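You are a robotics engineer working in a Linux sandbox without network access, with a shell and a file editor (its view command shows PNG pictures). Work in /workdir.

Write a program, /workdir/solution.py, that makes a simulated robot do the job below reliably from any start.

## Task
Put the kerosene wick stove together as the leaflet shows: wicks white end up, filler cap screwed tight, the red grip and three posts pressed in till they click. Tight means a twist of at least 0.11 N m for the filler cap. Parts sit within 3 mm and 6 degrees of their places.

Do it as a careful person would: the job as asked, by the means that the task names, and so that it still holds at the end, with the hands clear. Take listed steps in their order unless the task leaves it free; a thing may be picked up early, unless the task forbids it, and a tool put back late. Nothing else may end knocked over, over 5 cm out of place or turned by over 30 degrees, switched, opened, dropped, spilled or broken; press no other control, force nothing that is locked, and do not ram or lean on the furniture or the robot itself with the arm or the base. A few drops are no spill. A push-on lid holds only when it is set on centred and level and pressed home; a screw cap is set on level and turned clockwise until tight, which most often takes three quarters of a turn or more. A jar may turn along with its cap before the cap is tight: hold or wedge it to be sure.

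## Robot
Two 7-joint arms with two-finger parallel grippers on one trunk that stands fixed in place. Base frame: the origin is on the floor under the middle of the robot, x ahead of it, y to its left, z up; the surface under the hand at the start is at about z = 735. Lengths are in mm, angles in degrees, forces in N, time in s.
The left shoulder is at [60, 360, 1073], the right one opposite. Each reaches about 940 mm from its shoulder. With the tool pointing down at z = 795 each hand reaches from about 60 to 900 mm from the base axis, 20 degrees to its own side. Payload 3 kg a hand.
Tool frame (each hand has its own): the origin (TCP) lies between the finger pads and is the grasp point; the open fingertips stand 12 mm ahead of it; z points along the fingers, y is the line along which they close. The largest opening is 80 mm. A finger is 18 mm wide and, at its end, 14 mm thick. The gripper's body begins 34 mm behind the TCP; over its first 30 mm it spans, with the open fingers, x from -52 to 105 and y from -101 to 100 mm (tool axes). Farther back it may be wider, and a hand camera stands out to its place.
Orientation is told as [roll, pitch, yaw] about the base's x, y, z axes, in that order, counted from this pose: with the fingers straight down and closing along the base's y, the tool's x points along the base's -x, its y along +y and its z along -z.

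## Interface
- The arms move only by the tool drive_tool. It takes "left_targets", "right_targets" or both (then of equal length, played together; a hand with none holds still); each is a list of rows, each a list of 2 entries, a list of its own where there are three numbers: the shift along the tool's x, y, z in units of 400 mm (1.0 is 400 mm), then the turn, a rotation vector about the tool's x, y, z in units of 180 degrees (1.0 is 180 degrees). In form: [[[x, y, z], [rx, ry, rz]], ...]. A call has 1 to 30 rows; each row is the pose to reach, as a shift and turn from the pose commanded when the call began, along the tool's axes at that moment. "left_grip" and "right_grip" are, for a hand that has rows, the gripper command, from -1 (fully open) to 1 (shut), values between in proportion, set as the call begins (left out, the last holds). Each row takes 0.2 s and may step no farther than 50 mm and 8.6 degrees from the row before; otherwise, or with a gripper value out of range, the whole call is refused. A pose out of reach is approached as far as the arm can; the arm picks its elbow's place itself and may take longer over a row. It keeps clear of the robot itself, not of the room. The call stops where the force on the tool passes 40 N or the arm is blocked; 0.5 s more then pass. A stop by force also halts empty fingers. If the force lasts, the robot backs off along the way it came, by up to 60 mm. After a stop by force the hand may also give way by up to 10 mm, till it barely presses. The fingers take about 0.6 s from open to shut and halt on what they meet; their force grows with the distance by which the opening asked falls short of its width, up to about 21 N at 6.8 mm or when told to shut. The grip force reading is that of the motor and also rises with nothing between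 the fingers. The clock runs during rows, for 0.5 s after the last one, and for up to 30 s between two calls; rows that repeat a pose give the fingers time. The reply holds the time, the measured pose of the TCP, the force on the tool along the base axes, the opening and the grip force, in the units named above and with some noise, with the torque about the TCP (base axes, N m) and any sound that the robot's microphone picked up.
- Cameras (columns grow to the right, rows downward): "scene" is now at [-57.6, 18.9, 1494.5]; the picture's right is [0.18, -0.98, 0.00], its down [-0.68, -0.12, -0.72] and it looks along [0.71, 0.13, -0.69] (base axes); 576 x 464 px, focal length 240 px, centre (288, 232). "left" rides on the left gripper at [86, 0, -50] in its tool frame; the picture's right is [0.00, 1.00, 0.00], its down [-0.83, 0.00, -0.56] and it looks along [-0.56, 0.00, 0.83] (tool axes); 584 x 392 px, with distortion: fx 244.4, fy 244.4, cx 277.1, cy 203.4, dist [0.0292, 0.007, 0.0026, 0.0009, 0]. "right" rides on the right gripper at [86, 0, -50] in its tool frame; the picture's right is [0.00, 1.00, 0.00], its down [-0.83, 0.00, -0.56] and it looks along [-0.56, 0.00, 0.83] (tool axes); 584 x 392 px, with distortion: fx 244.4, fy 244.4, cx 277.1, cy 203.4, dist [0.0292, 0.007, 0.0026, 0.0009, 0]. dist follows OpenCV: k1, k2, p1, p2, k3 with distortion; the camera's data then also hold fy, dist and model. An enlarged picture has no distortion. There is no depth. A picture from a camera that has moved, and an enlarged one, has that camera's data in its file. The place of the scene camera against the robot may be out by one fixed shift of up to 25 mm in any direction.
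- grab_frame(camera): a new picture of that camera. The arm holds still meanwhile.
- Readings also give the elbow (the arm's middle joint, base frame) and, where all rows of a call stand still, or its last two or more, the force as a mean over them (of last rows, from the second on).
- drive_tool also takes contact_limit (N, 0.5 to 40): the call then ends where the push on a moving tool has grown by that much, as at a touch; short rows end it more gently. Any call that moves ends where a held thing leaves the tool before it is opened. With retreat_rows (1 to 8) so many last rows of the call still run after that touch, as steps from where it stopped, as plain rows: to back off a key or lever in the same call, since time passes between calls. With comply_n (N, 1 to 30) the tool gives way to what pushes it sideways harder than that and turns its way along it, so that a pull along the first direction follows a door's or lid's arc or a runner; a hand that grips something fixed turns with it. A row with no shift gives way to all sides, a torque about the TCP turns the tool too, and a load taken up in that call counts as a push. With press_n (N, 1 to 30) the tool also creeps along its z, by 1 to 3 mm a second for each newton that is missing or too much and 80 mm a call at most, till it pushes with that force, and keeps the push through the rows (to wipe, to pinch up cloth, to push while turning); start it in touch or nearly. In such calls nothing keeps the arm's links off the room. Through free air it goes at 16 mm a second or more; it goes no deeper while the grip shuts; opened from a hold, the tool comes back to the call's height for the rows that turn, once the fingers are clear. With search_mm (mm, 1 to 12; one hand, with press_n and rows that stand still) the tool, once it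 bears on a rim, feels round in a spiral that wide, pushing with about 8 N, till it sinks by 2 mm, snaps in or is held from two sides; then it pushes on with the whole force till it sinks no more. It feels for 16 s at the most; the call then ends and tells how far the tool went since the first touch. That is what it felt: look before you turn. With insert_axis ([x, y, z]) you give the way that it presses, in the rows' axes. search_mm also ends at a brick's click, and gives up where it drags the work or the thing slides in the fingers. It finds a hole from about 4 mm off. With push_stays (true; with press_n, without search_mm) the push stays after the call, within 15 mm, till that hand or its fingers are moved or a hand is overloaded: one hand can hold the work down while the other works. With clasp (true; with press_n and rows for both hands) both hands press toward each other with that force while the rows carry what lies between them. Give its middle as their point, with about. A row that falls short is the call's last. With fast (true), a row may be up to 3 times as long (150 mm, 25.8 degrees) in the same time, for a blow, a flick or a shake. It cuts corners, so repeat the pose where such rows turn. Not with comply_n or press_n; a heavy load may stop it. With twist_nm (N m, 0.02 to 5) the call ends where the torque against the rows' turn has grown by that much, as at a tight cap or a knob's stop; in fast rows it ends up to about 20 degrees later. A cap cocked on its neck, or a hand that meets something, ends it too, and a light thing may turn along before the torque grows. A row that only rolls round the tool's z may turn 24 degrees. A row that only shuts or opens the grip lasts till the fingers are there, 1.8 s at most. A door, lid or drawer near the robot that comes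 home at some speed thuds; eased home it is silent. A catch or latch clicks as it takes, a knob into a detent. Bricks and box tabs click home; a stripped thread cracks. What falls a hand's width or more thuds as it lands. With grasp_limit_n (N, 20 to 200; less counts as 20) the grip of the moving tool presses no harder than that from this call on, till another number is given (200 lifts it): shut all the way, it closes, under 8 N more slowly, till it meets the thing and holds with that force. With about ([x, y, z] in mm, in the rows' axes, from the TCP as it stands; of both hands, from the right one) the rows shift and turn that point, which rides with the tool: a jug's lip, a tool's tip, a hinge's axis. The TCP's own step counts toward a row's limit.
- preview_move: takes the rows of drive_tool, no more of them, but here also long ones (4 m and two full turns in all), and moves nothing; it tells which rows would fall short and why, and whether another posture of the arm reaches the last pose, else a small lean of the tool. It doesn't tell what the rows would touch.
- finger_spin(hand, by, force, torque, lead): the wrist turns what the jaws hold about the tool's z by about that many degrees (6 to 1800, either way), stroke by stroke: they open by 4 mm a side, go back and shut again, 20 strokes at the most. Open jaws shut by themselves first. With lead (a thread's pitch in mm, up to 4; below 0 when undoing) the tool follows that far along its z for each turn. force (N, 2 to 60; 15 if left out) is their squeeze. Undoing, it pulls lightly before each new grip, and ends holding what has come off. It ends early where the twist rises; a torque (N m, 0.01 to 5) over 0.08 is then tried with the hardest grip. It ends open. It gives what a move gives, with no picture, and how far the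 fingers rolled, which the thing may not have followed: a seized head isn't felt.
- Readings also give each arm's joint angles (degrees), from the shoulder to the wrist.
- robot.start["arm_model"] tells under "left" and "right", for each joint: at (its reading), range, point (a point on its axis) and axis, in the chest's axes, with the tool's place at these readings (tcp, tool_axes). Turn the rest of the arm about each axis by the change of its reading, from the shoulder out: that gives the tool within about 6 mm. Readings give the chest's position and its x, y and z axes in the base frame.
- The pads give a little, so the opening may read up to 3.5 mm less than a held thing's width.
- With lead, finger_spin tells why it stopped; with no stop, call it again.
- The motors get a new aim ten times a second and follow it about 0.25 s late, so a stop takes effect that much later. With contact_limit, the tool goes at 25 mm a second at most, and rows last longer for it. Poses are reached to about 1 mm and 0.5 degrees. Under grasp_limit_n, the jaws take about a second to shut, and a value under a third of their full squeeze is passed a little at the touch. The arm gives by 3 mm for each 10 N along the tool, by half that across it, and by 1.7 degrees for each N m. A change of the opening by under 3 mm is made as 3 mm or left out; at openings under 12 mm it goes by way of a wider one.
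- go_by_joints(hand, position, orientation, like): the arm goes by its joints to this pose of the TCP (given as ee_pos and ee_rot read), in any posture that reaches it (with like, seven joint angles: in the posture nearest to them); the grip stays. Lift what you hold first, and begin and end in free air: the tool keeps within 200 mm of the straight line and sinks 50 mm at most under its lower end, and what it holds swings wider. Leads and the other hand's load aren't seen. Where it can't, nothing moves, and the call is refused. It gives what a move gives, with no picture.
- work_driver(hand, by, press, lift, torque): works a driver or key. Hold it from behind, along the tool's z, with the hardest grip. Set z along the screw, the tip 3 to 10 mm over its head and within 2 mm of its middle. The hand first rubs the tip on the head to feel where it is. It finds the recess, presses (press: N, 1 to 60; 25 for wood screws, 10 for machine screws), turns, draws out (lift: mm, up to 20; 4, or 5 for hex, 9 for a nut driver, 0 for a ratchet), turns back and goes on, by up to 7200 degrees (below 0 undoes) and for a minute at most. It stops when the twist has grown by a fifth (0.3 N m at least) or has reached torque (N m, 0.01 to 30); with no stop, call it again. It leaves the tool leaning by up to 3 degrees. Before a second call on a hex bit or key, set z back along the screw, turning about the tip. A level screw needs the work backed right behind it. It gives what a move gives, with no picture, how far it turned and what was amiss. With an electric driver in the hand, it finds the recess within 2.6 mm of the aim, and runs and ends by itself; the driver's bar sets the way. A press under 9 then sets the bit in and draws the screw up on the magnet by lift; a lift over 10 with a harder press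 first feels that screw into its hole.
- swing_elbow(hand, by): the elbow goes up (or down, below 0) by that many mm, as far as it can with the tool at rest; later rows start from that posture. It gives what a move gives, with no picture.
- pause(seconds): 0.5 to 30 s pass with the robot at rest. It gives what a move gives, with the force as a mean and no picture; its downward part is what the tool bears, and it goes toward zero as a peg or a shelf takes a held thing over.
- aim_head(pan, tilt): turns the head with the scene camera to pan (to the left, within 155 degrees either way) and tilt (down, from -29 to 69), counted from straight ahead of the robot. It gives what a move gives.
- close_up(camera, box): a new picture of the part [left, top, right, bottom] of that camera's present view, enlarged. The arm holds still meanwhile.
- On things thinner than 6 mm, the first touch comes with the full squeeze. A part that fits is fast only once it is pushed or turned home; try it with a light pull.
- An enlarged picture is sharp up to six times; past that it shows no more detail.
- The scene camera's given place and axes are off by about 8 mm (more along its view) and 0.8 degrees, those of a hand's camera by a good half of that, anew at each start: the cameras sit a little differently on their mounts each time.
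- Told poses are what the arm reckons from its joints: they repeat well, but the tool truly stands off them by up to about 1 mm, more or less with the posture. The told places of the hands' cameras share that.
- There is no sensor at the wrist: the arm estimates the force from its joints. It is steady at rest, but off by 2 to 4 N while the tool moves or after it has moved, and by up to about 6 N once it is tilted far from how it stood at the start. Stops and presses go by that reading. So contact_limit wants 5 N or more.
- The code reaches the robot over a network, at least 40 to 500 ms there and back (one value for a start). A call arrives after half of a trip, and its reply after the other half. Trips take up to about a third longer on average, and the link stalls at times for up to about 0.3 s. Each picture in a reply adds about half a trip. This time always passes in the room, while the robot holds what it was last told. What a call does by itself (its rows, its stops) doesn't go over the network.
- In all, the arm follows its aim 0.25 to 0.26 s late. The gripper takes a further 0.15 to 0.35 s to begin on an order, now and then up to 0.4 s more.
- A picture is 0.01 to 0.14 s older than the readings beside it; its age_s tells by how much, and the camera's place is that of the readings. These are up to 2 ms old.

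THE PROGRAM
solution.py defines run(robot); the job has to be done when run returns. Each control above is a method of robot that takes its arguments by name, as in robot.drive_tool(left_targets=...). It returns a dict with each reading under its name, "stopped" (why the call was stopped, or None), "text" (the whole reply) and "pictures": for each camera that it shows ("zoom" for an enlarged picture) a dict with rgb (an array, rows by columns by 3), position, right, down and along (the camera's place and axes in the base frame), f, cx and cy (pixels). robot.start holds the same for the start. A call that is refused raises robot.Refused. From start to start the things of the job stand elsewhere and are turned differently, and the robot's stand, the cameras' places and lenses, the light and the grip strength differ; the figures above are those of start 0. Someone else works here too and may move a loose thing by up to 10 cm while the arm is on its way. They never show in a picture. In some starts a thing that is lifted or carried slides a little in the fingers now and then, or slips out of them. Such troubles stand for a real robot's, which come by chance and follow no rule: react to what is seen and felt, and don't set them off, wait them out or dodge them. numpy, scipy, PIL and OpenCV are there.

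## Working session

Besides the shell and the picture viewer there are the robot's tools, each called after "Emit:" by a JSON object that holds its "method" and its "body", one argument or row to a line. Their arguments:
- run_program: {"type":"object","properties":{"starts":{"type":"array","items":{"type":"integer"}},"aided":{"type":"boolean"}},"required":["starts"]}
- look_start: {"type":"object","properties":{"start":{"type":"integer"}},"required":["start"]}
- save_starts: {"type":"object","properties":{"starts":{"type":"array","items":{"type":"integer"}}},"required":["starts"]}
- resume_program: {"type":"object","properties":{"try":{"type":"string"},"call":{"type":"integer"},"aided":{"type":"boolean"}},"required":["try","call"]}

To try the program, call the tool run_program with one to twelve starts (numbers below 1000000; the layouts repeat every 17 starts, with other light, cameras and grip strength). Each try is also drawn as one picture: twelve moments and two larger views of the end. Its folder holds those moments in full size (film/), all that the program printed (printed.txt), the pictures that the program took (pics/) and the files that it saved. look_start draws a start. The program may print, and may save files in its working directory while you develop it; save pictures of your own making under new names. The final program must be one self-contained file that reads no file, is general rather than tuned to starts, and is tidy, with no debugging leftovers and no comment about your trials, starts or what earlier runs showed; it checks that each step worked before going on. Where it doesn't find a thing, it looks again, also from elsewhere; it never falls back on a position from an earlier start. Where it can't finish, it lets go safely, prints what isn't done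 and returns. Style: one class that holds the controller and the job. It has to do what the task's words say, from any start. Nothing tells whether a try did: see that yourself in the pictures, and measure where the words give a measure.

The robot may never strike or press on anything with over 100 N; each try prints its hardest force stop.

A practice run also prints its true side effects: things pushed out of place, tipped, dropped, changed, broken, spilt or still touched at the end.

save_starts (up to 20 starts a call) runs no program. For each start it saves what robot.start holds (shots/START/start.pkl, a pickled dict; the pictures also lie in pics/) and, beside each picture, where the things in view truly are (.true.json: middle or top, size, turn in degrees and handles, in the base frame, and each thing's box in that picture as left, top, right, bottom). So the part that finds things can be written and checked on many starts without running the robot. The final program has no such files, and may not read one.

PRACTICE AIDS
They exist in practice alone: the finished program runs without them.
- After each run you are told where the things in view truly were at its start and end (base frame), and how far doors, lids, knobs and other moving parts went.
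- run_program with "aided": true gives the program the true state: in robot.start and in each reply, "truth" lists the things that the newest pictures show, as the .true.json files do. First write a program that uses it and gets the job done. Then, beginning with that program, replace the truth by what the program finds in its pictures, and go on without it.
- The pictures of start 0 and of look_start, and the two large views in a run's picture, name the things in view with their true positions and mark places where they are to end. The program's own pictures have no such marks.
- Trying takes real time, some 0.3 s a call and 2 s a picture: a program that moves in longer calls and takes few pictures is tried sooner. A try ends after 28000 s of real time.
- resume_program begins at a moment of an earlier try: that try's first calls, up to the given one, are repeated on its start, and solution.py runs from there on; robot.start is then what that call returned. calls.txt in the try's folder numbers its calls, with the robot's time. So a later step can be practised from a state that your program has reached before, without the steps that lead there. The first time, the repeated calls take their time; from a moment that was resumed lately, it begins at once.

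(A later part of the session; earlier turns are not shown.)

```bash
cd /workdir && wc -l src/*.py && cat dev/build.sh && cat src/d_plan.py
```

```text
  117 src/a_geo.py
  153 src/b_shapes.py
  390 src/c_vision.py
  259 src/d_plan.py
  724 src/e_robot.py
 1643 total
#!/bin/bash
cd /workdir; cat src/a_geo.py src/b_shapes.py src/c_vision.py src/d_plan.py src/e_robot.py > tmp/core.py
if [ "$1" = final ]; then cp tmp/core.py solution.py; else (cat tmp/core.py dev/wrap.py; echo "DEV_STOP='$1'") > solution.py; fi
python -m py_compile solution.py && wc -l tmp/core.py; python -m pyflakes tmp/core.py 2>/dev/null
true


# ------------------------------------------------------------------------------- planning

SHOULDERS = {"left": np.array([60.0, 360, 1073]), "right": np.array([60.0, -360, 1073])}
MID_ROLL = {"left": -45, "right": 45}
UPPER_ARM, FOREARM, REACH = 327, 393, 702  # the reach counts from the shoulder to the wrist
DOWN = turn(Y, 180)
MAP_CORNER, MAP_SIZE = np.array([380, -800]), (820, 1700)
BODY = np.vstack([
    box((-21, -101, -42), (21, 101, -34), 8), box((-25, -102, -107), (25, 102, -44), 11),
    box((-33, -33, -107), (33, 33, -85), 11), box((-53, -17, -82), (-28, 17, -40), 9),
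    box((74, -15, -77), (106, 15, -42), 9), box((25, -7, -94), (80, 7, -64), 11),
    *(polar(49, spread(0, 360, 15), z) for z in spread(-200, -107, 16))])

# Width between the pads, place of the grip seen from above, and the heights that the pads may take.
HOLDS = {
    "red grip": (24, 0 * X, 0, 18.6), "filler cap": (29, 0 * X, 0, 16.8),
    "wick": (11.6, 0 * X, 14.5, 36), "narrow sleeve": (51.6, 0 * X, 0, 84),
    "wide sleeve": (3, 50.3 * Y, 0, 90), "drum": (3.5, 63.7 * Y, 0, 108),
    "spreader": (15.5, 0 * X, 9.5, 27), "post": (14, 0 * X, 0, 120.8),
    "pan support": (6, -46 * X, 3, 22.5), "neck": (18.8, 0 * X, 0, 13.2),
}


def finger(opening, side):
    """Points on the tip and on the root of a finger, in the tool's frame."""
    tip, root = box((-9, 0, -5.3), (9, 14, 12.3), 3.6), box((-11, 0, -34), (11, 14, -5.3), 5)
    root[:, 1] += 6 + 6 * ramp(root[:, 2], -5.3, -22) - 6 * ramp(root[:, 2], -12, -5.3)
    return [(points + opening / 2 * Y) * (1, side, 1) for points in (tip, root)]


@cache
def fingers(opening):
    return np.vstack(finger(opening, 1) + finger(opening, -1))


def cells(points):
    found = np.clip(points[..., :2] - MAP_CORNER + 0.5, 0, np.subtract(MAP_SIZE, 1)).astype(int)
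    return found[..., 0], found[..., 1]


def room_of(things):
    """Height maps of the things, a cell to a millimetre, by the margin that they keep."""
    heights, points = np.full(MAP_SIZE, TABLE, np.float32), skin_of(things).astype(np.float32)
    np.maximum.at(heights, cells(points), points[:, 2])
    shapes = {1: cv2.MORPH_RECT, 4: cv2.MORPH_ELLIPSE, 9: cv2.MORPH_ELLIPSE, 50: cv2.MORPH_RECT}
    return {margin: cv2.dilate(heights, cv2.getStructuringElement(kind, (2 * margin + 1,) * 2))
            for margin, kind in shapes.items()}


def ground_of(things, centre, halves, step):
    """What a part may rest on: height maps, and points at each such height round a centre."""
    places = centre[:2] + grid(*(spread(-half, half, step) for half in halves))
    tops, near = room_of(things)[1], np.ones((21, 21))
    bench = np.minimum(tops, BOARD)
    levels = np.stack([cv2.erode(bench, near), cv2.dilate(bench, near), tops])[:, *cells(places)]
    keep = np.r_[[levels[0] > 0], np.diff(levels, axis=0) > 5] & (levels < 900)
    points = np.vstack([np.c_[places, level][mask] for level, mask in zip(levels, keep)])
    return SimpleNamespace(points=points, tops=tops, bench=cv2.erode(bench, near[:7, :7]))


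def headroom(heights, poses, points):
    """For each pose, how far its points stay above a height map."""
    points = carry(poses.astype(np.float32), points.astype(np.float32))
    return (points[..., 2] - heights[cells(points)]).min(-1)


def flange(hand, poses):
    """From the shoulder to where the tool's axis meets the wrist."""
    return spot(poses) - 207 * axis_of(poses) - SHOULDERS[hand]


def wrist(hand, poses):
    end, axis = flange(hand, poses), axis_of(poses)
    return end - 88 * unit(end - axis * np.sum(end * axis, -1, keepdims=True))


def roll(hand, poses):
    """How far the wrist's last joint stands from the middle of its range, roughly."""
    level = motion(rotation=swing(axis_of(poses), -Z)) @ poses
    return wrap(bearing(-level[..., :3, 0]) - bearing(flange(hand, poses)) - MID_ROLL[hand])


def bend(hand, poses):
    """How far the wrist is bent down from straight, with the elbow up."""
    joint, axis = wrist(hand, poses), axis_of(poses)
    opposite = np.minimum((length(joint) ** 2 + FOREARM ** 2 - UPPER_ARM ** 2)
                          / (2 * FOREARM * length(joint)), 1)
    ahead = np.sum(axis * unit(joint * (1, 1, 0)), -1)
    return 168 - angle(joint, Z) - np.degrees(np.arccos(opposite) + np.arctan2(ahead, -axis[..., 2]))


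def arm_headroom(room, hand, poses):
    joint = wrist(hand, poses)
    points = SHOULDERS[hand] + np.stack([flange(hand, poses), joint, 0.85 * joint, 0.7 * joint])
    return (points[..., 2] - room[50][cells(points)]).min(0) - 65


def safe_height(room, hand, poses, opening, load):
    """The heights at which the arm, the tool and a load that may slide clear everything well."""
    gaps = [headroom(room[9], poses, np.vstack([fingers(opening), BODY])),
            headroom(room[9], poses, load) - 10, arm_headroom(room, hand, poses)]
    return spot(poses)[..., 2] + 12 - np.min(gaps, 0)


def sweep(hand, start, goal, shares, floor=0):
    """Poses on the way between two others: not below the floor, and within the wrist's range.

    A wrist that is nearly straight could flip over on the way, so the tool then travels upright.
    """
    ends = np.array([start, goal])
    yaws = roll(hand, ends) + bearing(flange(hand, ends)) + MID_ROLL[hand]
    mix = tilting = np.c_[1 - shares, shares]
    far = length(spot(goal) - spot(start)) > 100 or angle(*axis_of(ends)) > 12
    if far and bend(hand, ends).min() < 15:
        mix, tilting = ramp(mix, 0.25, 0.75), ramp(mix, 0.75, 1)
    poses = motion(mix @ spot(ends), tilting @ swing(-Z, axis_of(ends))) @ turn(Z, mix @ yaws) @ DOWN
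    poses[:, 2, 3] = np.maximum(poses[:, 2, 3], floor)
    joint = wrist(hand, poses)
    beyond = np.maximum(length(joint) - max(REACH, length(wrist(hand, ends)).max()) - 3, 0)
    return motion(-beyond[:, None] * unit(joint * (1, 1, 0))) @ poses


def paced(way, step=42):
    """Rows along a way (a function from shares to poses) that start and end gently."""
    for count in range(2, 200):
        poses = way((1 - np.cos(np.linspace(0, np.pi, count))) / 2)
        moves = inverse(poses[:-1]) @ poses[1:]
        if length(spot(moves)).max() <= step and length(rotation_of(moves)).max() <= 8:
            break
    return poses[1:]


def line(start, goal, shares):
    shift, turning = spot(goal) - spot(start), rotation_of(inverse(start) @ goal)
    return motion(np.outer(shares, shift)) @ start @ motion(rotation=np.outer(shares, turning))


def tool_costs(room, hand, poses, opening, budget=np.inf, slack=False):
    """How awkward each pose of the tool is; infinite if it is out of reach or touches something."""
    stretch, rolled, bent = length(wrist(hand, poses)), np.abs(roll(hand, poses)), bend(hand, poses)
    costs = ((angle(axis_of(poses), -Z) / 22) ** 2 + 6 * ramp(stretch, 640, REACH) ** 2
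             + 3 * ramp(rolled, 90, 150) ** 2 + 6 * ramp(bent, 10, -25) ** 2)
    costs[(stretch > REACH + 5 * slack) | (rolled > 150 + 8 * slack) | (bent < -25 - 5 * slack)
          | (arm_headroom(room, hand, poses) < -5 * slack)] = np.inf
    for margin, points, least, weight in (
            (1, fingers(opening), 1 - slack, np.inf), (1 if slack else 4, BODY, 2, np.inf),
            (4, fingers(opening), 3, 3), (9, BODY, 8, 3)):
        left = np.flatnonzero(costs < budget)
        lack = ramp(headroom(room[margin], poses[left], points), least, least - 3)
        costs[left[lack > 0]] += weight * lack[lack > 0]
    return costs


def grasp_at(pose, width, cost=0.0, tilt=0.0):
    """A pose of the tool in a part's frame. Any move with it costs at least its least."""
    return SimpleNamespace(pose=pose, width=width, opening=width + 12, cost=cost,
                           least=cost + (tilt / 22) ** 2)


@cache
def grasps_for(kind):
    """Poses of the tool in a part's frame that give a good hold, the best first."""
    width, place, low, high = HOLDS[kind]
    tilt, depth, aside, flip = grid(np.arange(-70, 71, 5.0), (-5, -2, 1, 4, 8, 12, 17),
                                    (0, 5, 8, 10.5), (0, 180) if place.any() else (0,)).T
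    offsets = np.c_[aside * np.sign(tilt), 0 * tilt, high - depth]
    poses = motion(place) @ turn(Z, flip) @ motion(offsets, np.outer(tilt, Y)) @ DOWN
    touched = carry(inverse(poses), place + np.outer(np.arange(low, high, 0.5), Z))
    contact = 0.5 * np.sum((np.abs(touched[..., 0]) < 8.5) & (np.abs(touched[..., 2] - 3.5) < 8.8), 1)
    costs = 6 * ramp(contact, 15, 5) ** 2 + aside / 4 + (17 - depth) / 20
    part = make(kind, motion((750, 0, 900)))
    room = room_of([part])
    good = ((contact >= 6) & ((aside == 0) | (np.abs(tilt) >= 25) & ~place.any())
            & (carry(poses, fingers(width))[..., 2].min(1) > low)
            & (headroom(room[1], part.pose @ poses, fingers(width + 12)) > 1)
            & (headroom(room[4], part.pose @ poses, BODY) > 3))
    return sorted((grasp_at(poses[k], width, costs[k], tilt[k]) for k in np.flatnonzero(good)),
                  key=lambda grasp: grasp.least)


@cache
def crosswise_grasps(kind):
    """Ways to lift a fallen part by its middle: across its girth, or by its two ends."""
    form, grasps = SHAPES[kind], []
    side = rise(form.height / 2) @ turn(Y, 90)
    for yaw, tilt, off in grid(range(0, 360, 90), range(-60, 61, 15), (0, -0.2, 0.2, -0.4, 0.4)):
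        width, span = np.roll([2 * form.radius, form.height], int(yaw) // 90)
        place = (off * span, 0, max(15.5 - form.radius, 0))
        if width < 66:
            grasps.append(grasp_at(side @ turn(Z, yaw) @ motion(place, tilt * Y) @ DOWN, width,
                                   5 * abs(off) + yaw % 180 / 45))
    return sorted(grasps, key=lambda grasp: grasp.least)


def fastening_grasps(kind):
    """Ways to hold the cap for screwing, to hold a post for pressing, or to push on the grip."""
    if kind == "post":
        return [grasp for grasp in grasps_for(kind) if angle(axis_of(grasp.pose), -Z) < 21]
    above, tilts = (9.7, [0]) if kind == "filler cap" else (23, [0, 5, -5, 10, -10, 15, -15])
    return [grasp_at(rise(above) @ turn(Y, tilt) @ DOWN @ rise(-12.3), HOLDS[kind][0], 0, tilt)
            for tilt in tilts]


def spun(form, pose):
    """The poses of a part that look the same, as far as their y axis is about level."""
    if form.period:
        return pose @ turn(Z, np.arange(0, 360, form.period))
    poses = pose @ turn(Z, bearing(pose[2, :2]) + np.arange(0, 360, 10))
    return poses[np.abs(poses[:, 2, 1]) < 0.26]


def cheapest(room, hands, grasps, sources, targets, shunned, extra=0.0, budget=60.0):
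    """The best way to take a part from one of the source poses to one of the target poses.

    Without sources, the part is in the hand already. Poses of the tool near shunned ones cost more.
    """
    def costs_of(hand, poses, opening, limit):
        costs = tool_costs(room, hand, poses, opening, limit)
        for other_hand, pose, penalty in shunned:
            near = length((spot(poses) - spot(pose))[:, :2]) < 15
            alike = ramp(np.einsum("nij,ij->n", poses[:, :3, :3], pose[:3, :3]), 2.4, 2.98)
            costs += penalty * near * alike * (hand == other_hand)
        return costs

    best = None
    for grasp, hand in ((grasp, hand) for grasp in grasps for hand in hands):
        if grasp.least >= budget:
            break
        puts, picks = targets @ grasp.pose, None if sources is None else sources @ grasp.pose
        costs = np.zeros((1, 1)) + grasp.cost
        if picks is not None:
            costs = costs + costs_of(hand, picks, grasp.opening, budget - grasp.least)[:, None]
            if costs.min() >= budget:
                continue
            costs = costs + np.abs(roll(hand, picks)[:, None] - roll(hand, puts)) / 200
        costs = costs + extra + costs_of(hand, puts, grasp.opening, budget - costs.min())
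        source, target = np.unravel_index(np.argmin(costs), costs.shape)
        if costs[source, target] < budget:
            budget = costs[source, target]
            best = SimpleNamespace(
                hand=hand, grasp=grasp, cost=budget, source=source, target=targets[target],
                pick=None if picks is None else picks[source], put=puts[target])
    return best


def free_spots(room, radius, height, origin, count=10):
    """Places on the board with room for a part, the most open and the handiest first."""
    space = cv2.distanceTransform(np.uint8(np.abs(room[1] - BOARD) < 0.5), cv2.DIST_L2, 5)
    space = np.minimum(space - 0.7 * radius, cv2.distanceTransform(
        np.uint8(room[1] < BOARD + 0.5), cv2.DIST_L2, 5) - radius)[::5, ::5]
    places = np.argwhere(space > 10) * 5 + MAP_CORNER
    far = [np.maximum(length(places - shoulder[:2]) - 750, 0) for shoulder in SHOULDERS.values()]
    costs = (0.4 * np.minimum(*far) + 0.1 * np.maximum(*far) + 0.02 * length(places - origin[:2])
             - np.minimum(space[space > 10], 25 + height / 3))
    places = places[np.argsort(costs)]
    places = places[apart(places, 45, count)]
    return motion(np.c_[places, np.full(len(places), BOARD)])
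```

```bash
cd /workdir && sed -n 1,370p src/e_robot.py
```

```text
# -------------------------------------------------------------------------------- the job

PARKED = {"left": motion((430, 500, 1050)) @ DOWN, "right": motion((430, -480, 1050)) @ DOWN}
FASTENED = ("red grip", "filler cap", "post")

# The tilts to search a thing in, one group after the other, and the belief that a find needs.
# Only a find of the first group is trusted from afar.
SEARCHES = {
    "red grip": [([0], 0.48), ([0, 45, 90, 180], 0.3)],
    "filler cap": [([0], 0.44), ([0, 45, 90, 180], 0.3)],
    "spreader": [([0], 0.42), ([0, 35, 145, 180], 0.3)],
    "wick": [([0], 0.37), ([0, 20, 45, 70, 90], 0.26)],
    "post": [([0], 0.35), ([0, 8, 45, 80, 90], 0.3)],
    "pan support": [([0], 0.35), ([0], 0.28), ([180], 0.35)],
    "tank": [([0], 0.35), ([0], 0.29)], "any": [([0], 0.38), ([0, 12], 0.3), ([90], 0.5)],
}


class StoveBuilder:
    """Drives the arms and does the job. A step that goes wrong raises RuntimeError."""

    def __init__(self, robot):
        self.robot, self.reply, self.heard = robot, robot.start, ""
        self.random = np.random.default_rng(0)
        self.lenses, self.mounts = {}, {}
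        for self.hand in ("right", "left"):
            lens = self.lenses[self.hand] = self.view_of(robot.start["pictures"][self.hand])
            lens.place, self.mounts[self.hand] = inverse(self.tool()) @ lens.told, np.eye(4)
            lens.white = white_of(lens, self.reading("opening"))
        self.stove = self.goal = self.held = None
        self.fixtures, self.loose, self.fitted, self.shunned, self.jams = [], [], [], [], []
        self.lost = [make(kind, None) for kind, seats in SEATS.items() for _ in seats]
        self.seats = {kind: list(seats) for kind, seats in SEATS.items()}

    # ---- moving

    def call(self, control, **arguments):
        self.reply = {**self.reply, **getattr(self.robot, control)(**arguments)}
        self.heard += self.reply["text"]

    def reading(self, name):
        return np.array(self.reply[f"{self.hand}_{name}"], float)

    def tool(self):
        rotation = Rotation.from_euler("xyz", self.reading("ee_rot"), degrees=True)
        return motion(self.reading("ee_pos"), rotation.as_rotvec(degrees=True)) @ DOWN

    def rows(self, poses):
        steps = inverse(self.tool()) @ poses
        turns = rotation_of(steps)
        for before, this in zip(turns, turns[1:]):
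            if length(this - before) > 180:
                this -= 360 * unit(this)
        rows = np.stack([spot(steps) / 400, turns / 180], 1)
        return {f"{self.hand}_targets": rows.tolist()}

    def drive(self, poses, opening=None, **options):
        """Runs the working hand through the poses, or till it is stopped."""
        if opening is not None:
            options[f"{self.hand}_grip"] = float(np.clip(1 - opening / 40, -1, 1))
        while len(poses):
            turned = length(rotation_of(inverse(self.tool()) @ poses[:30]))
            count = int(np.cumprod(turned < 160).sum())
            self.call("drive_tool", **self.rows(poses[:count]), **options)
            if self.held and not self.holds(self.held.grasp):
                part, self.held, self.jams = self.held, None, []
                part.pose = self.tool() @ part.in_hand
                self.lose(part)
                raise RuntimeError(f"the {part.kind} slipped out of the fingers")
            if self.reply["stopped"] or length(spot(self.tool()) - spot(poses[count - 1])) > 7:
                return
            poses = poses[count:]

    def travel(self, poses, opening=None):
        """Drives through free air and makes sure of the arrival."""
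        self.drive(poses, opening)
        for _ in range(3):
            miss = inverse(self.tool()) @ poses[-1]
            if self.reply["stopped"] or length(spot(miss)) > 25 or length(rotation_of(miss)) > 15:
                break
            if length(spot(miss)) < 3 and length(rotation_of(miss)) < 1.5:
                return
            self.call("pause", seconds=0.5)
            self.drive(paced(partial(line, self.tool(), poses[-1])))
        self.shunned.append((self.hand, poses[-1], 5))
        if self.reply["stopped"]:
            raise RuntimeError(self.reply["stopped"])
        self.untangle()
        raise RuntimeError(f"the {self.hand} arm fell short")

    def untangle(self):
        """Lifts the hand high, and takes the arm by its joints to its rest, in its first posture."""
        for _ in range(12):
            if (low := spot(PARKED[self.hand])[2] - spot(self.tool())[2]) > 10:
                self.drive(rise(np.linspace(0, low, 12)[1:]) @ self.tool())
        self.call("go_by_joints", hand=self.hand, position=spot(PARKED[self.hand]).tolist(),
                  orientation=[0, 0, 0], like=self.robot.start[f"{self.hand}_joint angles"])

    def set_fingers(self, opening):
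        self.drive(self.tool()[None], opening)

    def holds(self, grasp):
        return max(grasp.width - 4.5, 0.45 * grasp.width) < self.reading("opening") < grasp.width + 3

    def load(self):
        return carry(self.held.in_hand, self.held.form.hull) if self.held else np.zeros((1, 3))

    def above(self, room, pose, opening, least=0):
        """The pose raised till the hand is clear of all around it, and by the least given."""
        height = safe_height(room, self.hand, pose[None], opening, self.load())[0]
        return rise(max(height - spot(pose)[2], least)) @ pose

    def glide(self, room, goal, opening=None):
        """Goes up, across and down to the goal, no higher than the room asks for."""
        start, widths = self.tool(), {int(self.reading("opening")), int(opening or 0)} - {0}
        way = sweep(self.hand, start, goal, np.linspace(0, 1, 120))
        floor = max(safe_height(room, self.hand, way, w, self.load()).max() for w in widths or [0])
        across = partial(sweep, self.hand, start, goal, floor=floor)
        first, last = across(np.array([0.0, 1.0]))
        if spot(first)[2] > spot(start)[2] + 3:
            self.travel(paced(partial(line, start, first), 25))
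        self.travel(np.concatenate([paced(across), paced(partial(line, last, goal))]), opening)

    def lower(self, goal):
        """Goes straight down to the goal or a touch; tells how far above the goal that ended."""
        top = rise(spot(self.tool())[2] - spot(goal)[2]) @ goal
        miss = inverse(self.tool()) @ top
        if length(spot(miss)) > 2 or length(rotation_of(miss)) > 1:
            self.travel(paced(partial(line, self.tool(), top)))
        for _ in range(2):
            gap = spot(self.tool())[2] - spot(goal)[2]
            heights = np.r_[np.arange(0, 18, 3), np.arange(18, 400, 10)]
            self.drive(rise(heights[heights < max(gap - 2, 1)][::-1]) @ goal, contact_limit=7)
            gap = spot(self.tool())[2] - spot(goal)[2]
            if gap < 4 or self.reading("ft_force")[2] > 5:
                break
        return gap

    def press(self, force, **options):
        down = -self.tool()[2, :3]
        self.drive(np.array([self.tool()] * 8), press_n=force, insert_axis=down.tolist(), **options)

    def use(self, hand):
        """Makes this the working hand, with the other one out of its way."""
        if hand != self.hand:
            self.park()
            self.hand = hand

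    def park(self):
        if length(spot(self.tool()) - spot(PARKED[self.hand])) > 10:
            self.glide(self.room(), PARKED[self.hand])

    # ---- seeing

    def things(self):
        return [thing for thing in [self.stove, *self.fixtures, *self.loose]
                if thing and not among(thing, self.lost)]

    def room(self, without=(), plus=()):
        """The height maps of what is known. A lost part might stand anywhere."""
        room = room_of([thing for thing in self.things() if not among(thing, without)] + [*plus])
        if self.lost:
            tallest = BOARD + max(thing.form.height for thing in self.lost)
            room = {margin: np.maximum(heights, tallest) for margin, heights in room.items()}
        return room

    def lose(self, thing):
        self.loose = [part for part in self.loose if part is not thing]
        self.lost.append(thing)

    def view_of(self, picture, white=1):
        axes = Rotation.from_matrix(np.c_[picture["right"], picture["down"], picture["along"]])
        image = cv2.GaussianBlur(np.float32(picture["rgb"]) / white, (0, 0), 0.7)
        return SimpleNamespace(
            hand=self.hand, told=motion(picture["position"], axes.as_rotvec(degrees=True)),
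            focal=float(picture["f"]), centre=np.float32([picture["cx"], picture["cy"]]) - 0.5,
            image=image, field=edge_field(image), brightness=np.median(image[..., 1]),
            range=np.pad(np.full(np.subtract(image.shape[:2], 6), 1500, np.float32), 3))

    def picture(self, target=None, half=None):
        """A view from the working hand: all of it, or a half width (mm) round a target."""
        lens, tool = self.lenses[self.hand], self.tool()
        size = np.array(lens.range.shape[::-1]) / 2
        centre, halves = size, size - 0.5
        if half:
            local = carry(inverse(tool @ lens.place), target[None])[0]
            halves = halves * min(half * lens.focal / local[2] / size[0], 1)
            centre = np.clip(pixels(lens, local), halves + 0.1, 2 * size - halves - 0.1)
        self.call("close_up", camera=self.hand, box=np.r_[centre - halves, centre + halves].tolist())
        view = self.view_of(self.reply["pictures"]["zoom"], lens.white)
        view.told[:3, 3] = spot(tool @ lens.place)
        view.camera = view.told @ self.mounts[self.hand]
        for points in (part for side in (1, -1) for part in finger(self.reading("opening"), side)):
            view = masked(view, carry(tool, points))
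        return view

    def past_load(self, view):
        """The view without what the held part covers."""
        if not self.held:
            return view
        self.held.pose = self.tool() @ self.held.in_hand
        if self.held.kind == "pan support":
            return hide(view, [self.held])
        return masked(view, carry(self.held.pose, self.held.form.hull))

    def look(self, target, heading, slant, distance, half=None):
        """Pictures a target from about that distance, looking that way, that far off the vertical.

        Gives a list of one view, or of none if the hand can't get to any such place.
        """
        room, opening = self.room(), self.reading("opening") if self.held else 80
        yaw, pitch, off, scale = grid(range(0, 360, 10), range(-30, 31, 10), (-8, 4, 16),
                                      (0.85, 1, 1.2, 1.5)).T
        poses = turn(Z, yaw) @ turn(Y, pitch) @ DOWN
        cameras = poses @ self.lenses[self.hand].place
        sights = axis_of(cameras @ turn(X, off))
        poses = motion(target - sights * (distance * scale)[:, None] - spot(cameras)) @ poses
        costs = (angle(sights, polar(np.tan(np.radians(slant)), heading, -1)) + np.abs(pitch) / 5
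                 + np.abs(off - 4) / 5 + 40 * np.abs(scale - 1))
        fit = ((length(wrist(self.hand, poses)) < REACH - 8) & (np.abs(roll(self.hand, poses)) < 145)
               & (bend(self.hand, poses) > 15))
        for some in np.array_split(poses[fit][np.argsort(costs[fit])[:1600]], 8):
            heights = safe_height(room, self.hand, some, int(opening), self.load())
            for pose in some[heights < spot(some)[:, 2]][:9:3]:
                if self.in_reach([pose]):
                    self.glide(room, pose, None if self.held else opening)
                    return [self.past_load(self.picture(target, half))]
        return []

    def in_reach(self, stops):
        """Asks the robot whether the working hand can pass through these poses in turn."""
        stops = [self.tool(), *stops]
        poses = [sweep(self.hand, a, b, np.arange(1, 5) / 4) for a, b in zip(stops, stops[1:])]
        try:
            answer = self.robot.preview_move(**self.rows(np.concatenate(poses)))
        except self.robot.Refused:
            return False
        return "fall short" not in answer["text"]

    def calibrate(self, thing, target, viewpoints):
        """Finds how the working hand's camera truly sits, from views all round a known thing."""
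        views, first = [], []
        for view in (view for where in viewpoints for view in self.look(target, *where)):
            if seen := locate(thing.kind, thing.pose, view, [(22, 2, [0])]):
                views.append(view)
                first.append((0, view, match(seen, view, [], 0.8)))
        if len(views) < 3:
            raise RuntimeError(f"the {thing.kind} can't be seen well")
        adjust([thing], [standing(thing, 20)], views, [], (0.8, 1.2, 0.9, 0.8), self.mounts, first)
        return views

    def find_landmark(self, kind, hand, expected, stages):
        """Finds the tank or the racks roughly."""
        self.use(hand)
        for aside, heading in ((0, 0), (120, 0), (-120, 0), (0, 40), (0, -40)):
            for view in self.look(expected + aside * Y, heading, 30, 400):
                if thing := locate(kind, motion(expected), view, stages):
                    return make(kind, motion([*spot(thing.pose)[:2], BOARD])
                                @ turn(Z, bearing(thing.pose[:, 0])))
        raise RuntimeError(f"the {kind} can't be found")

    def survey(self):
        """Calibrates both cameras and finds all that is on the table."""
        self.hand = "right"
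        self.stove = tank = self.find_landmark("tank", "left", np.array([850, 130, BOARD]),
                                               [(250, 4, [0]), (4, 2, range(0, 360, 3))])
        self.fixtures = [make("bench", motion(spot(tank.pose) - 62 * X))]
        views = self.calibrate(tank, spot(tank.pose) + 60 * Z, [
            (0, 35, 340, 170), (0, 35, 210, 150), (-80, 30, 260, 150), (80, 30, 260, 150),
            (-160, 15, 240, 150)])
        views += self.sweep_bench(["left"], 0, 20)
        racks = self.find_landmark("racks", "right", spot(self.fixtures[0].pose) + RACKS,
                                   [(120, 2.5, [0])])
        views += self.calibrate(racks, spot(racks.pose) + (20, 0, 15), [
            (0, 10, 330, 260), (0, 35, 240, 260), (-85, 22, 270, 260), (85, 22, 270, 260),
            (170, 15, 280, 260)])
        self.fixtures = [racks, make("bench", racks.pose @ motion(-RACKS))]
        for heading, slant, distance in ((50, 35, 340), (70, 40, 220)):
            views += self.look(spot(tank.pose) + 60 * Z, heading, slant, distance, 160)
        views += self.sweep_bench(["right"], 0, 20)
        for reaches in ((2.5, 1.5, 1), (1.5, 1)):
            things = [tank, racks, *self.loose]
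            adjust(things, [standing(t, 5) for t in things], views, things, reaches, self.mounts)
            self.fixtures[1].pose = racks.pose @ motion(-RACKS)
            self.recognise(views)
        while self.lost:
            self.find_lost()

    def sweep_bench(self, hands, heading, slant):
        views = []
        for hand in [self.hand] if self.held else hands:
            self.use(hand)
            for y in (360, 200, 40) if hand == "left" else (-90, -240, -390):
                views += self.look(spot(self.fixtures[-1].pose) + (-50, y, 0), heading, slant, 340)
        return views

    def find_lost(self):
        """Looks for a lost thing: closely where it was last seen, then wider, then everywhere."""
        thing, hands = self.lost[0], sorted(SHOULDERS, key=lambda hand: hand != self.hand)
        attempt, stage = divmod(thing.searches, 3)
        thing.searches += 1
        if attempt > 3:
            raise LookupError(f"the {thing.kind} can't be found")
        if thing.pose is None or stage == 2:
            thing.searches = 3 * attempt + 3
            views = self.sweep_bench(hands, *[(50, 25), (-50, 25), (0, 5), (0, 40)][attempt])
            self.check_loose(views)
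            self.recognise(views)
            return
        place, views = np.array([*middle(thing)[:2], BOARD + 15]), []
        if not self.held:
            self.use(min(hands, key=lambda h: length(place - SHOULDERS[h]) - 120 * (h == self.hand)))
        sides = [(-90, 28), (0, 25), (90, 28)] if stage == 0 else [(130, 20), (0, 5), (-130, 20)]
        for heading, slant in sides:
            views += self.look(place, heading + 25 * attempt, slant, 280, 190 + 150 * stage)
        self.check_loose(views)
        self.recognise(views, place, 140 + 100 * stage)

    def recognise(self, views, near=None, span=None):
        """Searches the views for the lost things, within a span of a place or all over the table.

        What seems to lie or lean in a search all over stays lost till it was seen from nearby.
        """
        views = [hide(view, [t for t in self.things() if t.kind != "bench"]) for view in views]
        centre, halves = spot(self.fixtures[-1].pose) - 20 * X, (215, 560)
        if span:
            centre, halves = near, (span, span)
        wanted = [thing for thing in self.lost if not span or thing.pose is None
                  or length((middle(thing) - near)[:2]) < span]
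        seen = list(self.loose)
        for kind in sorted({thing.kind for thing in wanted}, key=lambda k: -len(SHAPES[k].skin)):
            missing = [thing for thing in wanted if thing.kind == kind]
            form = missing[0].form
            ground = ground_of(self.things(), centre, halves, min(3 + form.radius / 20, 5))
            ground.points = ground.points[ground.points[:, 0] < spot(self.fixtures[-1].pose)[0] + 158]
            for rank, (tilts, least) in enumerate(SEARCHES.get(kind, SEARCHES["any"])):
                count = None
                while missing and len(missing) != count:
                    count = len(missing)
                    for found in candidates(missing[0], ground, tilts, views, count, self.random):
                        if missing and found.belief > least and not any(
                                overlap(found, other) for other in seen):
                            missing.sort(key=lambda thing: thing.pose is not None
                                         and -length(middle(thing) - middle(found)))
                            upright = angle(axis_of(found.pose), Z) < 1
                            self.restore(missing.pop(), found, span or upright and rank == 0)
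                            seen.append(found)
                            views = [hide(view, [found]) for view in views]

    def restore(self, thing, found, sure):
        thing.pose = found.pose
        if sure:
            thing.searches, self.lost = 0, [other for other in self.lost if other is not thing]
            if thing is not self.stove:
                self.loose.append(thing)

    def check_loose(self, views):
        """Notices loose parts that are no longer where they were."""
        for part in self.loose if views else ():
            nearest = min(length(middle(part) - spot(view.camera)) for view in views)
            share, seen = evidence(part, views, self.things(), 1.2 + nearest / 90)
            if seen > 0.5 and share < 0.27:
                self.lose(part)

    def refit(self, thing, view):
        """Corrects a thing's pose from a close view, unless it is hidden, and tells the correction."""
        before, others = thing.pose, self.things()
        if thing is self.stove:
```

```bash
cd /workdir && sed -n 371,730p src/e_robot.py
```

```text
            adjust([thing], [standing(thing, 3, 0.4)], [view], others, (3, 1.5, 0.8))
            thing.pose = jolted(thing, view, others, np.r_[spot(self.tool())[:2], BOARD + 60])
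        else:
            adjust([thing], [doubt(thing, (2, 2, 0.3), (0.4, 0.4, 8))], [view], others, (3, 1.5, 0.8))
        share, seen = evidence(thing, [view], others)
        hidden = seen < min(0.25, 30 / len(thing.form.edges))
        if hidden or share < 0.3:
            thing.pose = before
        if share < 0.3 and not hidden:
            self.shunned.append((self.hand, self.tool(), 3))
            self.lose(thing)
            raise RuntimeError(f"the {thing.kind} isn't where it was expected")
        return thing.pose @ inverse(before)

    def refit_held(self, view):
        """Finds out how the part sits between the fingers now."""
        part, tool = self.held, self.tool()
        part.pose = tool @ part.in_hand
        known = doubt(part, (0.7, 0.5, 0.7), (0.7, 4 if self.jams else 1, 0.7), tool)
        adjust([part], [known], [view], [], (2.5, 1.2, 0.7))
        part.in_hand = inverse(tool) @ part.pose

    # ---- planning

    def seat_poses(self, kind, stove):
        return np.concatenate([spun(SHAPES[kind], stove @ motion(seat)) for seat in self.seats[kind]])

    def plan(self, room, parts, grasps, targets, extra=0.0, budget=60.0):
        """The best move of one of the parts, or of the held one, to one of the target poses."""
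        if self.held:
            grasps = [grasp_at(inverse(self.held.in_hand), self.held.grasp.width)]
            hands, sources, owners = [self.hand], None, parts
        else:
            sources = [spun(part.form, part.pose) for part in parts]
            owners = [part for part, poses in zip(parts, sources) for _ in poses]
            hands, sources = SHOULDERS, np.concatenate(sources)
        move = cheapest(room, hands, grasps, sources, targets, self.shunned, extra, budget)
        if move:
            move.part = owners[move.source]
        return move

    def plan_aside(self, parts, stove, ghosts=(), without=(), budget=60.0):
        """The best move to a free spot from which the part can get to its seat later on."""
        form, kind, grasps = parts[0].form, parts[0].kind, grasps_for(parts[0].kind)
        room, seats = self.room(without, [*ghosts, *self.jams]), self.seat_poses(kind, stove)
        spots = [spun(form, pose)
                 for pose in free_spots(room, form.radius, form.height, middle(parts[0]))]
        if not spots:
            return None
        onward = [cheapest(room, SHOULDERS, grasps, poses, seats, [], budget=20) for poses in spots]
        extra = np.array([(move.cost if move else 30) + rank / 10
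                          for rank, move in enumerate(onward) for _ in spots[rank]])
        return self.plan(self.room(without), parts, grasps, np.concatenate(spots), extra, budget)

    def plan_move(self, parts, without=()):
        """The best move that takes one of the parts to a seat, at once or by way of a free spot."""
        kind = parts[0].kind
        move = self.plan(self.room(without), parts, grasps_for(kind),
                         self.seat_poses(kind, self.stove.pose))
        if move and move.cost < 11 and not self.jams:
            return move
        budget = 60 if self.held else move.cost - 8 if move else 29
        return self.plan_aside(parts, self.stove.pose, (), without, budget) or move

    def plan_lay(self, parts, without=()):
        """The best move that lays a fallen part in the open, with its top toward the robot."""
        form, parts = parts[0].form, [part for part in parts if self.held or not is_upright(part)]
        room, lying = self.room(without), rise(form.radius) @ turn(Y, -90) @ rise(-form.height / 2)
        spots = free_spots(self.room(without, self.jams), form.height / 2 + 10, 30, middle(self.stove), 5)
        if not parts or not len(spots):
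            return None
        targets = np.concatenate([spun(form, pose @ lying) for pose in spots])
        return self.plan(room, parts, crosswise_grasps(parts[0].kind), targets)

    def plan_clearing(self, planner, parts):
        """Plans to set aside a thing that is in the way of the move that a planner would make."""
        others = [part for part in self.loose if not among(part, parts) and not self.held]
        others.sort(key=lambda other: min(gap_between(other, t) for t in [self.stove, *parts]))
        for count in (1, 2, 3, 5, len(others)) if others else ():
            if wish := planner(parts, others[:count]):
                ends, opening = np.array([wish.pick, wish.put]), wish.grasp.opening
                hand = carry(ends, np.vstack([fingers(opening), BODY])).reshape(-1, 3)
                for other in sorted(others[:count], key=lambda other: -tool_costs(
                        room_of([other]), wish.hand, ends, opening).sum()):
                    low = hand[hand[:, 2] < BOARD + other.form.height + 30]
                    ghost = make("hand", np.eye(4), piece([], low))
                    if move := self.plan_aside([other], self.stove.pose, [ghost]):
                        return move
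        return None

    def plan_next(self, kind):
        """Plans the next move of a part of this kind, or of a thing that is in its way."""
        parts = [self.held] if self.held else [part for part in self.loose if part.kind == kind]
        fallen = [part for part in parts if not is_upright(part)]
        move = (fallen and self.plan_move(fallen) or self.plan_move(parts)
                or self.plan_clearing(self.plan_move, parts)
                or self.plan_lay(parts) or self.plan_clearing(self.plan_lay, parts))
        if not move:
            self.shunned = []
            if not self.held:
                self.lose(parts[0])
            raise RuntimeError(f"there is no way to get the {kind} to its place")
        return move

    def checked(self, planner):
        """Asks the planner till the robot agrees that the arm can follow the move."""
        for _ in range(25):
            move = planner()
            if not move:
                break
            self.use(move.hand)
            ends = [pose for pose in (move.pick, move.put) if pose is not None]
            stops = [stop for pose in ends for stop in (rise(60) @ pose, pose, rise(60) @ pose)]
            if self.in_reach(stops[:-1]):
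                return move
            failed = ends[-1] if self.in_reach(stops[:2]) else ends[0]
            self.shunned.append((move.hand, failed, 15))
        raise RuntimeError("no move is within reach")

    # ---- working

    def check_room(self, view, pose, opening):
        """Makes sure that nothing in a view has moved, and that the hand fits at a pose."""
        self.check_loose([view])
        if self.lost:
            raise RuntimeError(f"the {self.lost[0].kind} has moved")
        if not np.isfinite(tool_costs(self.room(), self.hand, pose[None], opening, slack=True)[0]):
            raise RuntimeError("there is no room for the hand")

    def approach(self, thing, pose, opening):
        """Looks at a thing from over a pose of the tool, corrects that pose, and goes down to it."""
        room = self.room()
        self.glide(room, self.above(room, pose, opening, 45), opening)
        view = self.picture()
        pose = self.refit(thing, view) @ pose
        self.check_room(view, pose, opening)
        if self.lower(pose) > 2.5:
            self.shunned.append((self.hand, pose, 5))
            raise RuntimeError(f"the hand met something at the {thing.kind}")
        return pose

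    def leave(self, opening):
        """Lets go, rises and looks back."""
        self.held, self.jams = None, []
        self.set_fingers(opening)
        clear = self.above(self.room(), self.tool(), opening, 45)
        self.travel(paced(partial(line, self.tool(), clear), 20))
        return self.picture()

    def pick(self, move):
        part, opening = move.part, move.grasp.opening
        pose = self.approach(part, move.pick, opening)
        miss = spot(inverse(self.tool()) @ pose) * (1, 0, 1)
        self.set_fingers(0)
        if not self.holds(move.grasp):
            self.set_fingers(opening)
            self.shunned.append((self.hand, pose, 5))
            self.lose(part)
            raise RuntimeError(f"the fingers missed the {part.kind}")
        part.grasp, part.in_hand = move.grasp, motion(miss) @ inverse(move.grasp.pose)
        self.held, self.loose = part, [other for other in self.loose if other is not part]

    def put(self, move):
        """Sets the held part into its seat or on the board, and looks whether it stays there."""
        part, opening, room, target = self.held, move.grasp.opening, self.room(), move.target
        to_seat = spot(target)[2] > BOARD + 40
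        self.glide(room, self.above(room, target @ inverse(part.in_hand), opening))
        view = self.picture()
        self.refit_held(view)
        view = self.past_load(view)
        if to_seat:
            target = self.refit(self.stove, view) @ target
        pose = target @ inverse(part.in_hand)
        self.check_room(view, pose, opening)
        pose = rise(max(-headroom(room[1], pose, fingers(move.grasp.width)), 0)) @ pose
        self.heard, jam = "", make(part.kind, target)
        jam.gap = self.lower(rise(-1.5) @ pose) - 1.5
        if jam.gap > 4.5 and to_seat:
            self.press(8, search_mm=4)
            jam.gap = spot(self.tool())[2] - spot(pose)[2]
        # A touch that comes as early as it did elsewhere shows that the part slid in the fingers.
        if jam.gap > 4.5 and (to_seat or all(abs(jam.gap - other.gap) > 3 for other in self.jams)):
            self.jams.append(jam)
            self.shunned.append((self.hand, pose, 4))
            raise RuntimeError(f"the {part.kind} doesn't go down")
        part.pose, part.fast = target, "snap" in self.heard
        self.loose.append(part)
        view = self.leave(opening)
        if to_seat:
            part.pose = self.refit(self.stove, view) @ target
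        self.check_loose([view])
        if among(part, self.loose):
            self.refit(part, view)

    def seat_under(self, part):
        """The open seat that a part sits in, if any."""
        local = inverse(self.stove.pose) @ part.pose
        for seat in self.seats[part.kind]:
            miss = spot(local @ rise(part.form.height / 3)) - part.form.height / 3 * Z - seat
            turned = abs(wrap(3 * bearing(local[:, 0]))) / 3 if part.form.period else 0
            if length(miss[:2]) < 2.8 and abs(miss[2]) < 4.8 and angle(axis_of(local), Z) + turned < 6:
                return seat
        return None

    def accept(self, part, seat):
        """From now on the part counts as a piece of the stove."""
        self.seats[part.kind] = [other for other in self.seats[part.kind] if other is not seat]
        self.loose = [other for other in self.loose if other is not part]
        if part.kind == "filler cap":
            seat = seat - 4.5 * Z
        elif part.kind not in FASTENED:
            seat = np.r_[carry(inverse(self.stove.pose), middle(part)[None])[0, :2], seat[2]]
        self.fitted.append((part.kind, seat))
        self.stove.form = joined(self.stove.form, part.form, seat)

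    def fasten(self, part, seat):
        """Screws the cap tight, or presses the grip or a post in till it clicks."""
        room, poses = self.room(), spun(part.form, self.stove.pose @ motion(seat))
        move = self.checked(lambda: cheapest(room, SHOULDERS, fastening_grasps(part.kind), None,
                                             poses, self.shunned))
        pose = self.approach(self.stove, move.put, move.grasp.opening)
        self.heard = ""
        if part.kind == "filler cap":
            for by in (720, 360, 360, 360, 360):
                self.call("finger_spin", hand=self.hand, by=by, force=20, torque=0.18, lead=1.5)
                part.fast = "rose to the torque" in self.heard
                if part.fast:
                    break
                sunk = spot(pose)[2] - spot(self.tool())[2]
                self.drive(rise([max(sunk - 3.2, 0)]) @ self.tool())
        else:
            self.set_fingers(0)
            for force in (24, 30):
                if "snap" not in self.heard:
                    self.press(force)
            part.fast = "snap" in self.heard
        if part.kind == "red grip":
            self.drive(rise([6]) @ self.tool())
        view = self.leave(max(move.grasp.opening, int(self.reading("opening"))))
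        if not part.fast:
            raise RuntimeError(f"the {part.kind} isn't fast")
        self.accept(part, seat)
        self.refit(self.stove, view)

    def choose_goal(self):
        """A place on the board for the stove that both arms reach, with little in the way."""
        racks, bench = self.fixtures
        places = carry(bench.pose, grid(range(-58, 63, 6), range(-48, 49, 8), [0]))
        far = {hand: length((places - shoulder)[:, :2]) for hand, shoulder in SHOULDERS.items()}
        costs = (0.4 * np.maximum(far["left"] - 690, 0) + 0.25 * np.maximum(far["right"] - 750, 0)
                 + 0.03 * length(places - spot(self.stove.pose)))
        for k, place in enumerate(places):
            costs[k] += 1000 * (self.gap_to_track(racks, place) < 6)
            for part in self.loose:
                gap = self.gap_to_track(part, place)
                costs[k] += (4 + part.form.radius / 4) * (gap < 10) + 2 * ramp(gap, 30, 10)
        return places[np.argmin(costs)]

    def gap_to_track(self, thing, goal):
        """How near the stove comes to a thing when it slides to the goal."""
        track = np.linspace(spot(self.stove.pose), goal, 12)[2:, None, :2]
        return length(carry(thing.pose, thing.form.hull)[:, :2] - track).min() - 106

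    def bring_stove_near(self):
        """Moves one thing out of the stove's way or, if there is none, slides it to its goal."""
        shift = self.goal - spot(self.stove.pose)
        in_way = [part for part in self.loose if self.gap_to_track(part, self.goal) < 10]
        if in_way or self.held:
            ghosts = [make("tank", motion(share * shift) @ self.stove.pose) for share in (0.5, 1)]
            parts = [self.held] if self.held else in_way
            self.carry_out(self.checked(lambda: next(filter(None, (
                self.plan_aside([part], ghosts[-1].pose, ghosts) for part in parts)), None)))
            return
        kind, offset = next((fit for fit in self.fitted if fit[0] == "filler cap"),
                            ("neck", NECK + 49 * Z))
        passing = [make(part.kind, motion(-share * shift) @ part.pose)
                   for part in self.loose for share in np.arange(1, 7) / 6 if part.form.height > 60]
        room, poses = self.room(plus=passing), spun(SHAPES[kind], self.stove.pose @ motion(offset))
        move = self.checked(lambda: cheapest(room, SHOULDERS, grasps_for(kind), None, poses,
                                             self.shunned))
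        self.approach(self.stove, move.put, move.grasp.opening)
        self.set_fingers(0)
        start = self.tool()
        if self.holds(move.grasp):
            self.drive(paced(partial(line, start, motion(shift) @ start), 12), contact_limit=20)
            self.stove.pose = motion((spot(self.tool()) - spot(start)) * (1, 1, 0)) @ self.stove.pose
        self.refit(self.stove, self.leave(move.grasp.opening))
        if length(self.goal - spot(self.stove.pose)) > 30:
            raise RuntimeError("the stove doesn't slide")

    def carry_out(self, move):
        if not self.held:
            self.pick(move)
        self.put(move)

    def step(self, kind):
        """Does the next thing that is needed to fit the parts of a kind."""
        if self.lost:
            self.find_lost()
            return
        for part in [part for part in self.loose if part.kind == kind]:
            seat = self.seat_under(part)
            if seat is not None:
                if kind in FASTENED and not part.fast:
                    self.fasten(part, seat)
                else:
                    self.accept(part, seat)
                self.shunned = []
                return
        if length(self.goal - spot(self.stove.pose)) > 30:
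            self.bring_stove_near()
        else:
            self.carry_out(self.checked(lambda: self.plan_next(kind)))

    def assemble(self):
        self.survey()
        self.goal = self.choose_goal()
        for kind, seats in SEATS.items():
            trouble = None
            for _ in range(14 + 6 * len(seats)):
                if self.seats[kind]:
                    try:
                        self.step(kind)
                    except (RuntimeError, self.robot.Refused) as setback:
                        trouble = setback
            if self.seats[kind]:
                raise RuntimeError(trouble or f"the {kind} doesn't get to its place")

    def let_go(self):
        """Sets down whatever is still in the hand, and takes both hands away."""
        self.lost = []
        if self.held:
            with suppress(RuntimeError, self.robot.Refused):
                self.put(self.checked(lambda: self.plan_aside([self.held], self.stove.pose)))
        if self.held:
            with suppress(RuntimeError, self.robot.Refused):
                self.lower(rise(TABLE - spot(self.tool())[2]) @ self.tool())
                self.leave(self.held.grasp.opening)
        for self.hand in sorted(SHOULDERS, key=lambda hand: hand != self.hand):
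            with suppress(RuntimeError, self.robot.Refused):
                self.park()

    def run(self):
        try:
            self.assemble()
            print("The stove is put together.")
        except (RuntimeError, LookupError, self.robot.Refused) as trouble:
            print(f"Stopped: {trouble}. Not fitted:",
                  ", ".join(f"{len(seats)} x {kind}" for kind, seats in self.seats.items() if seats))
        self.let_go()


def run(robot):
    StoveBuilder(robot).run()
```

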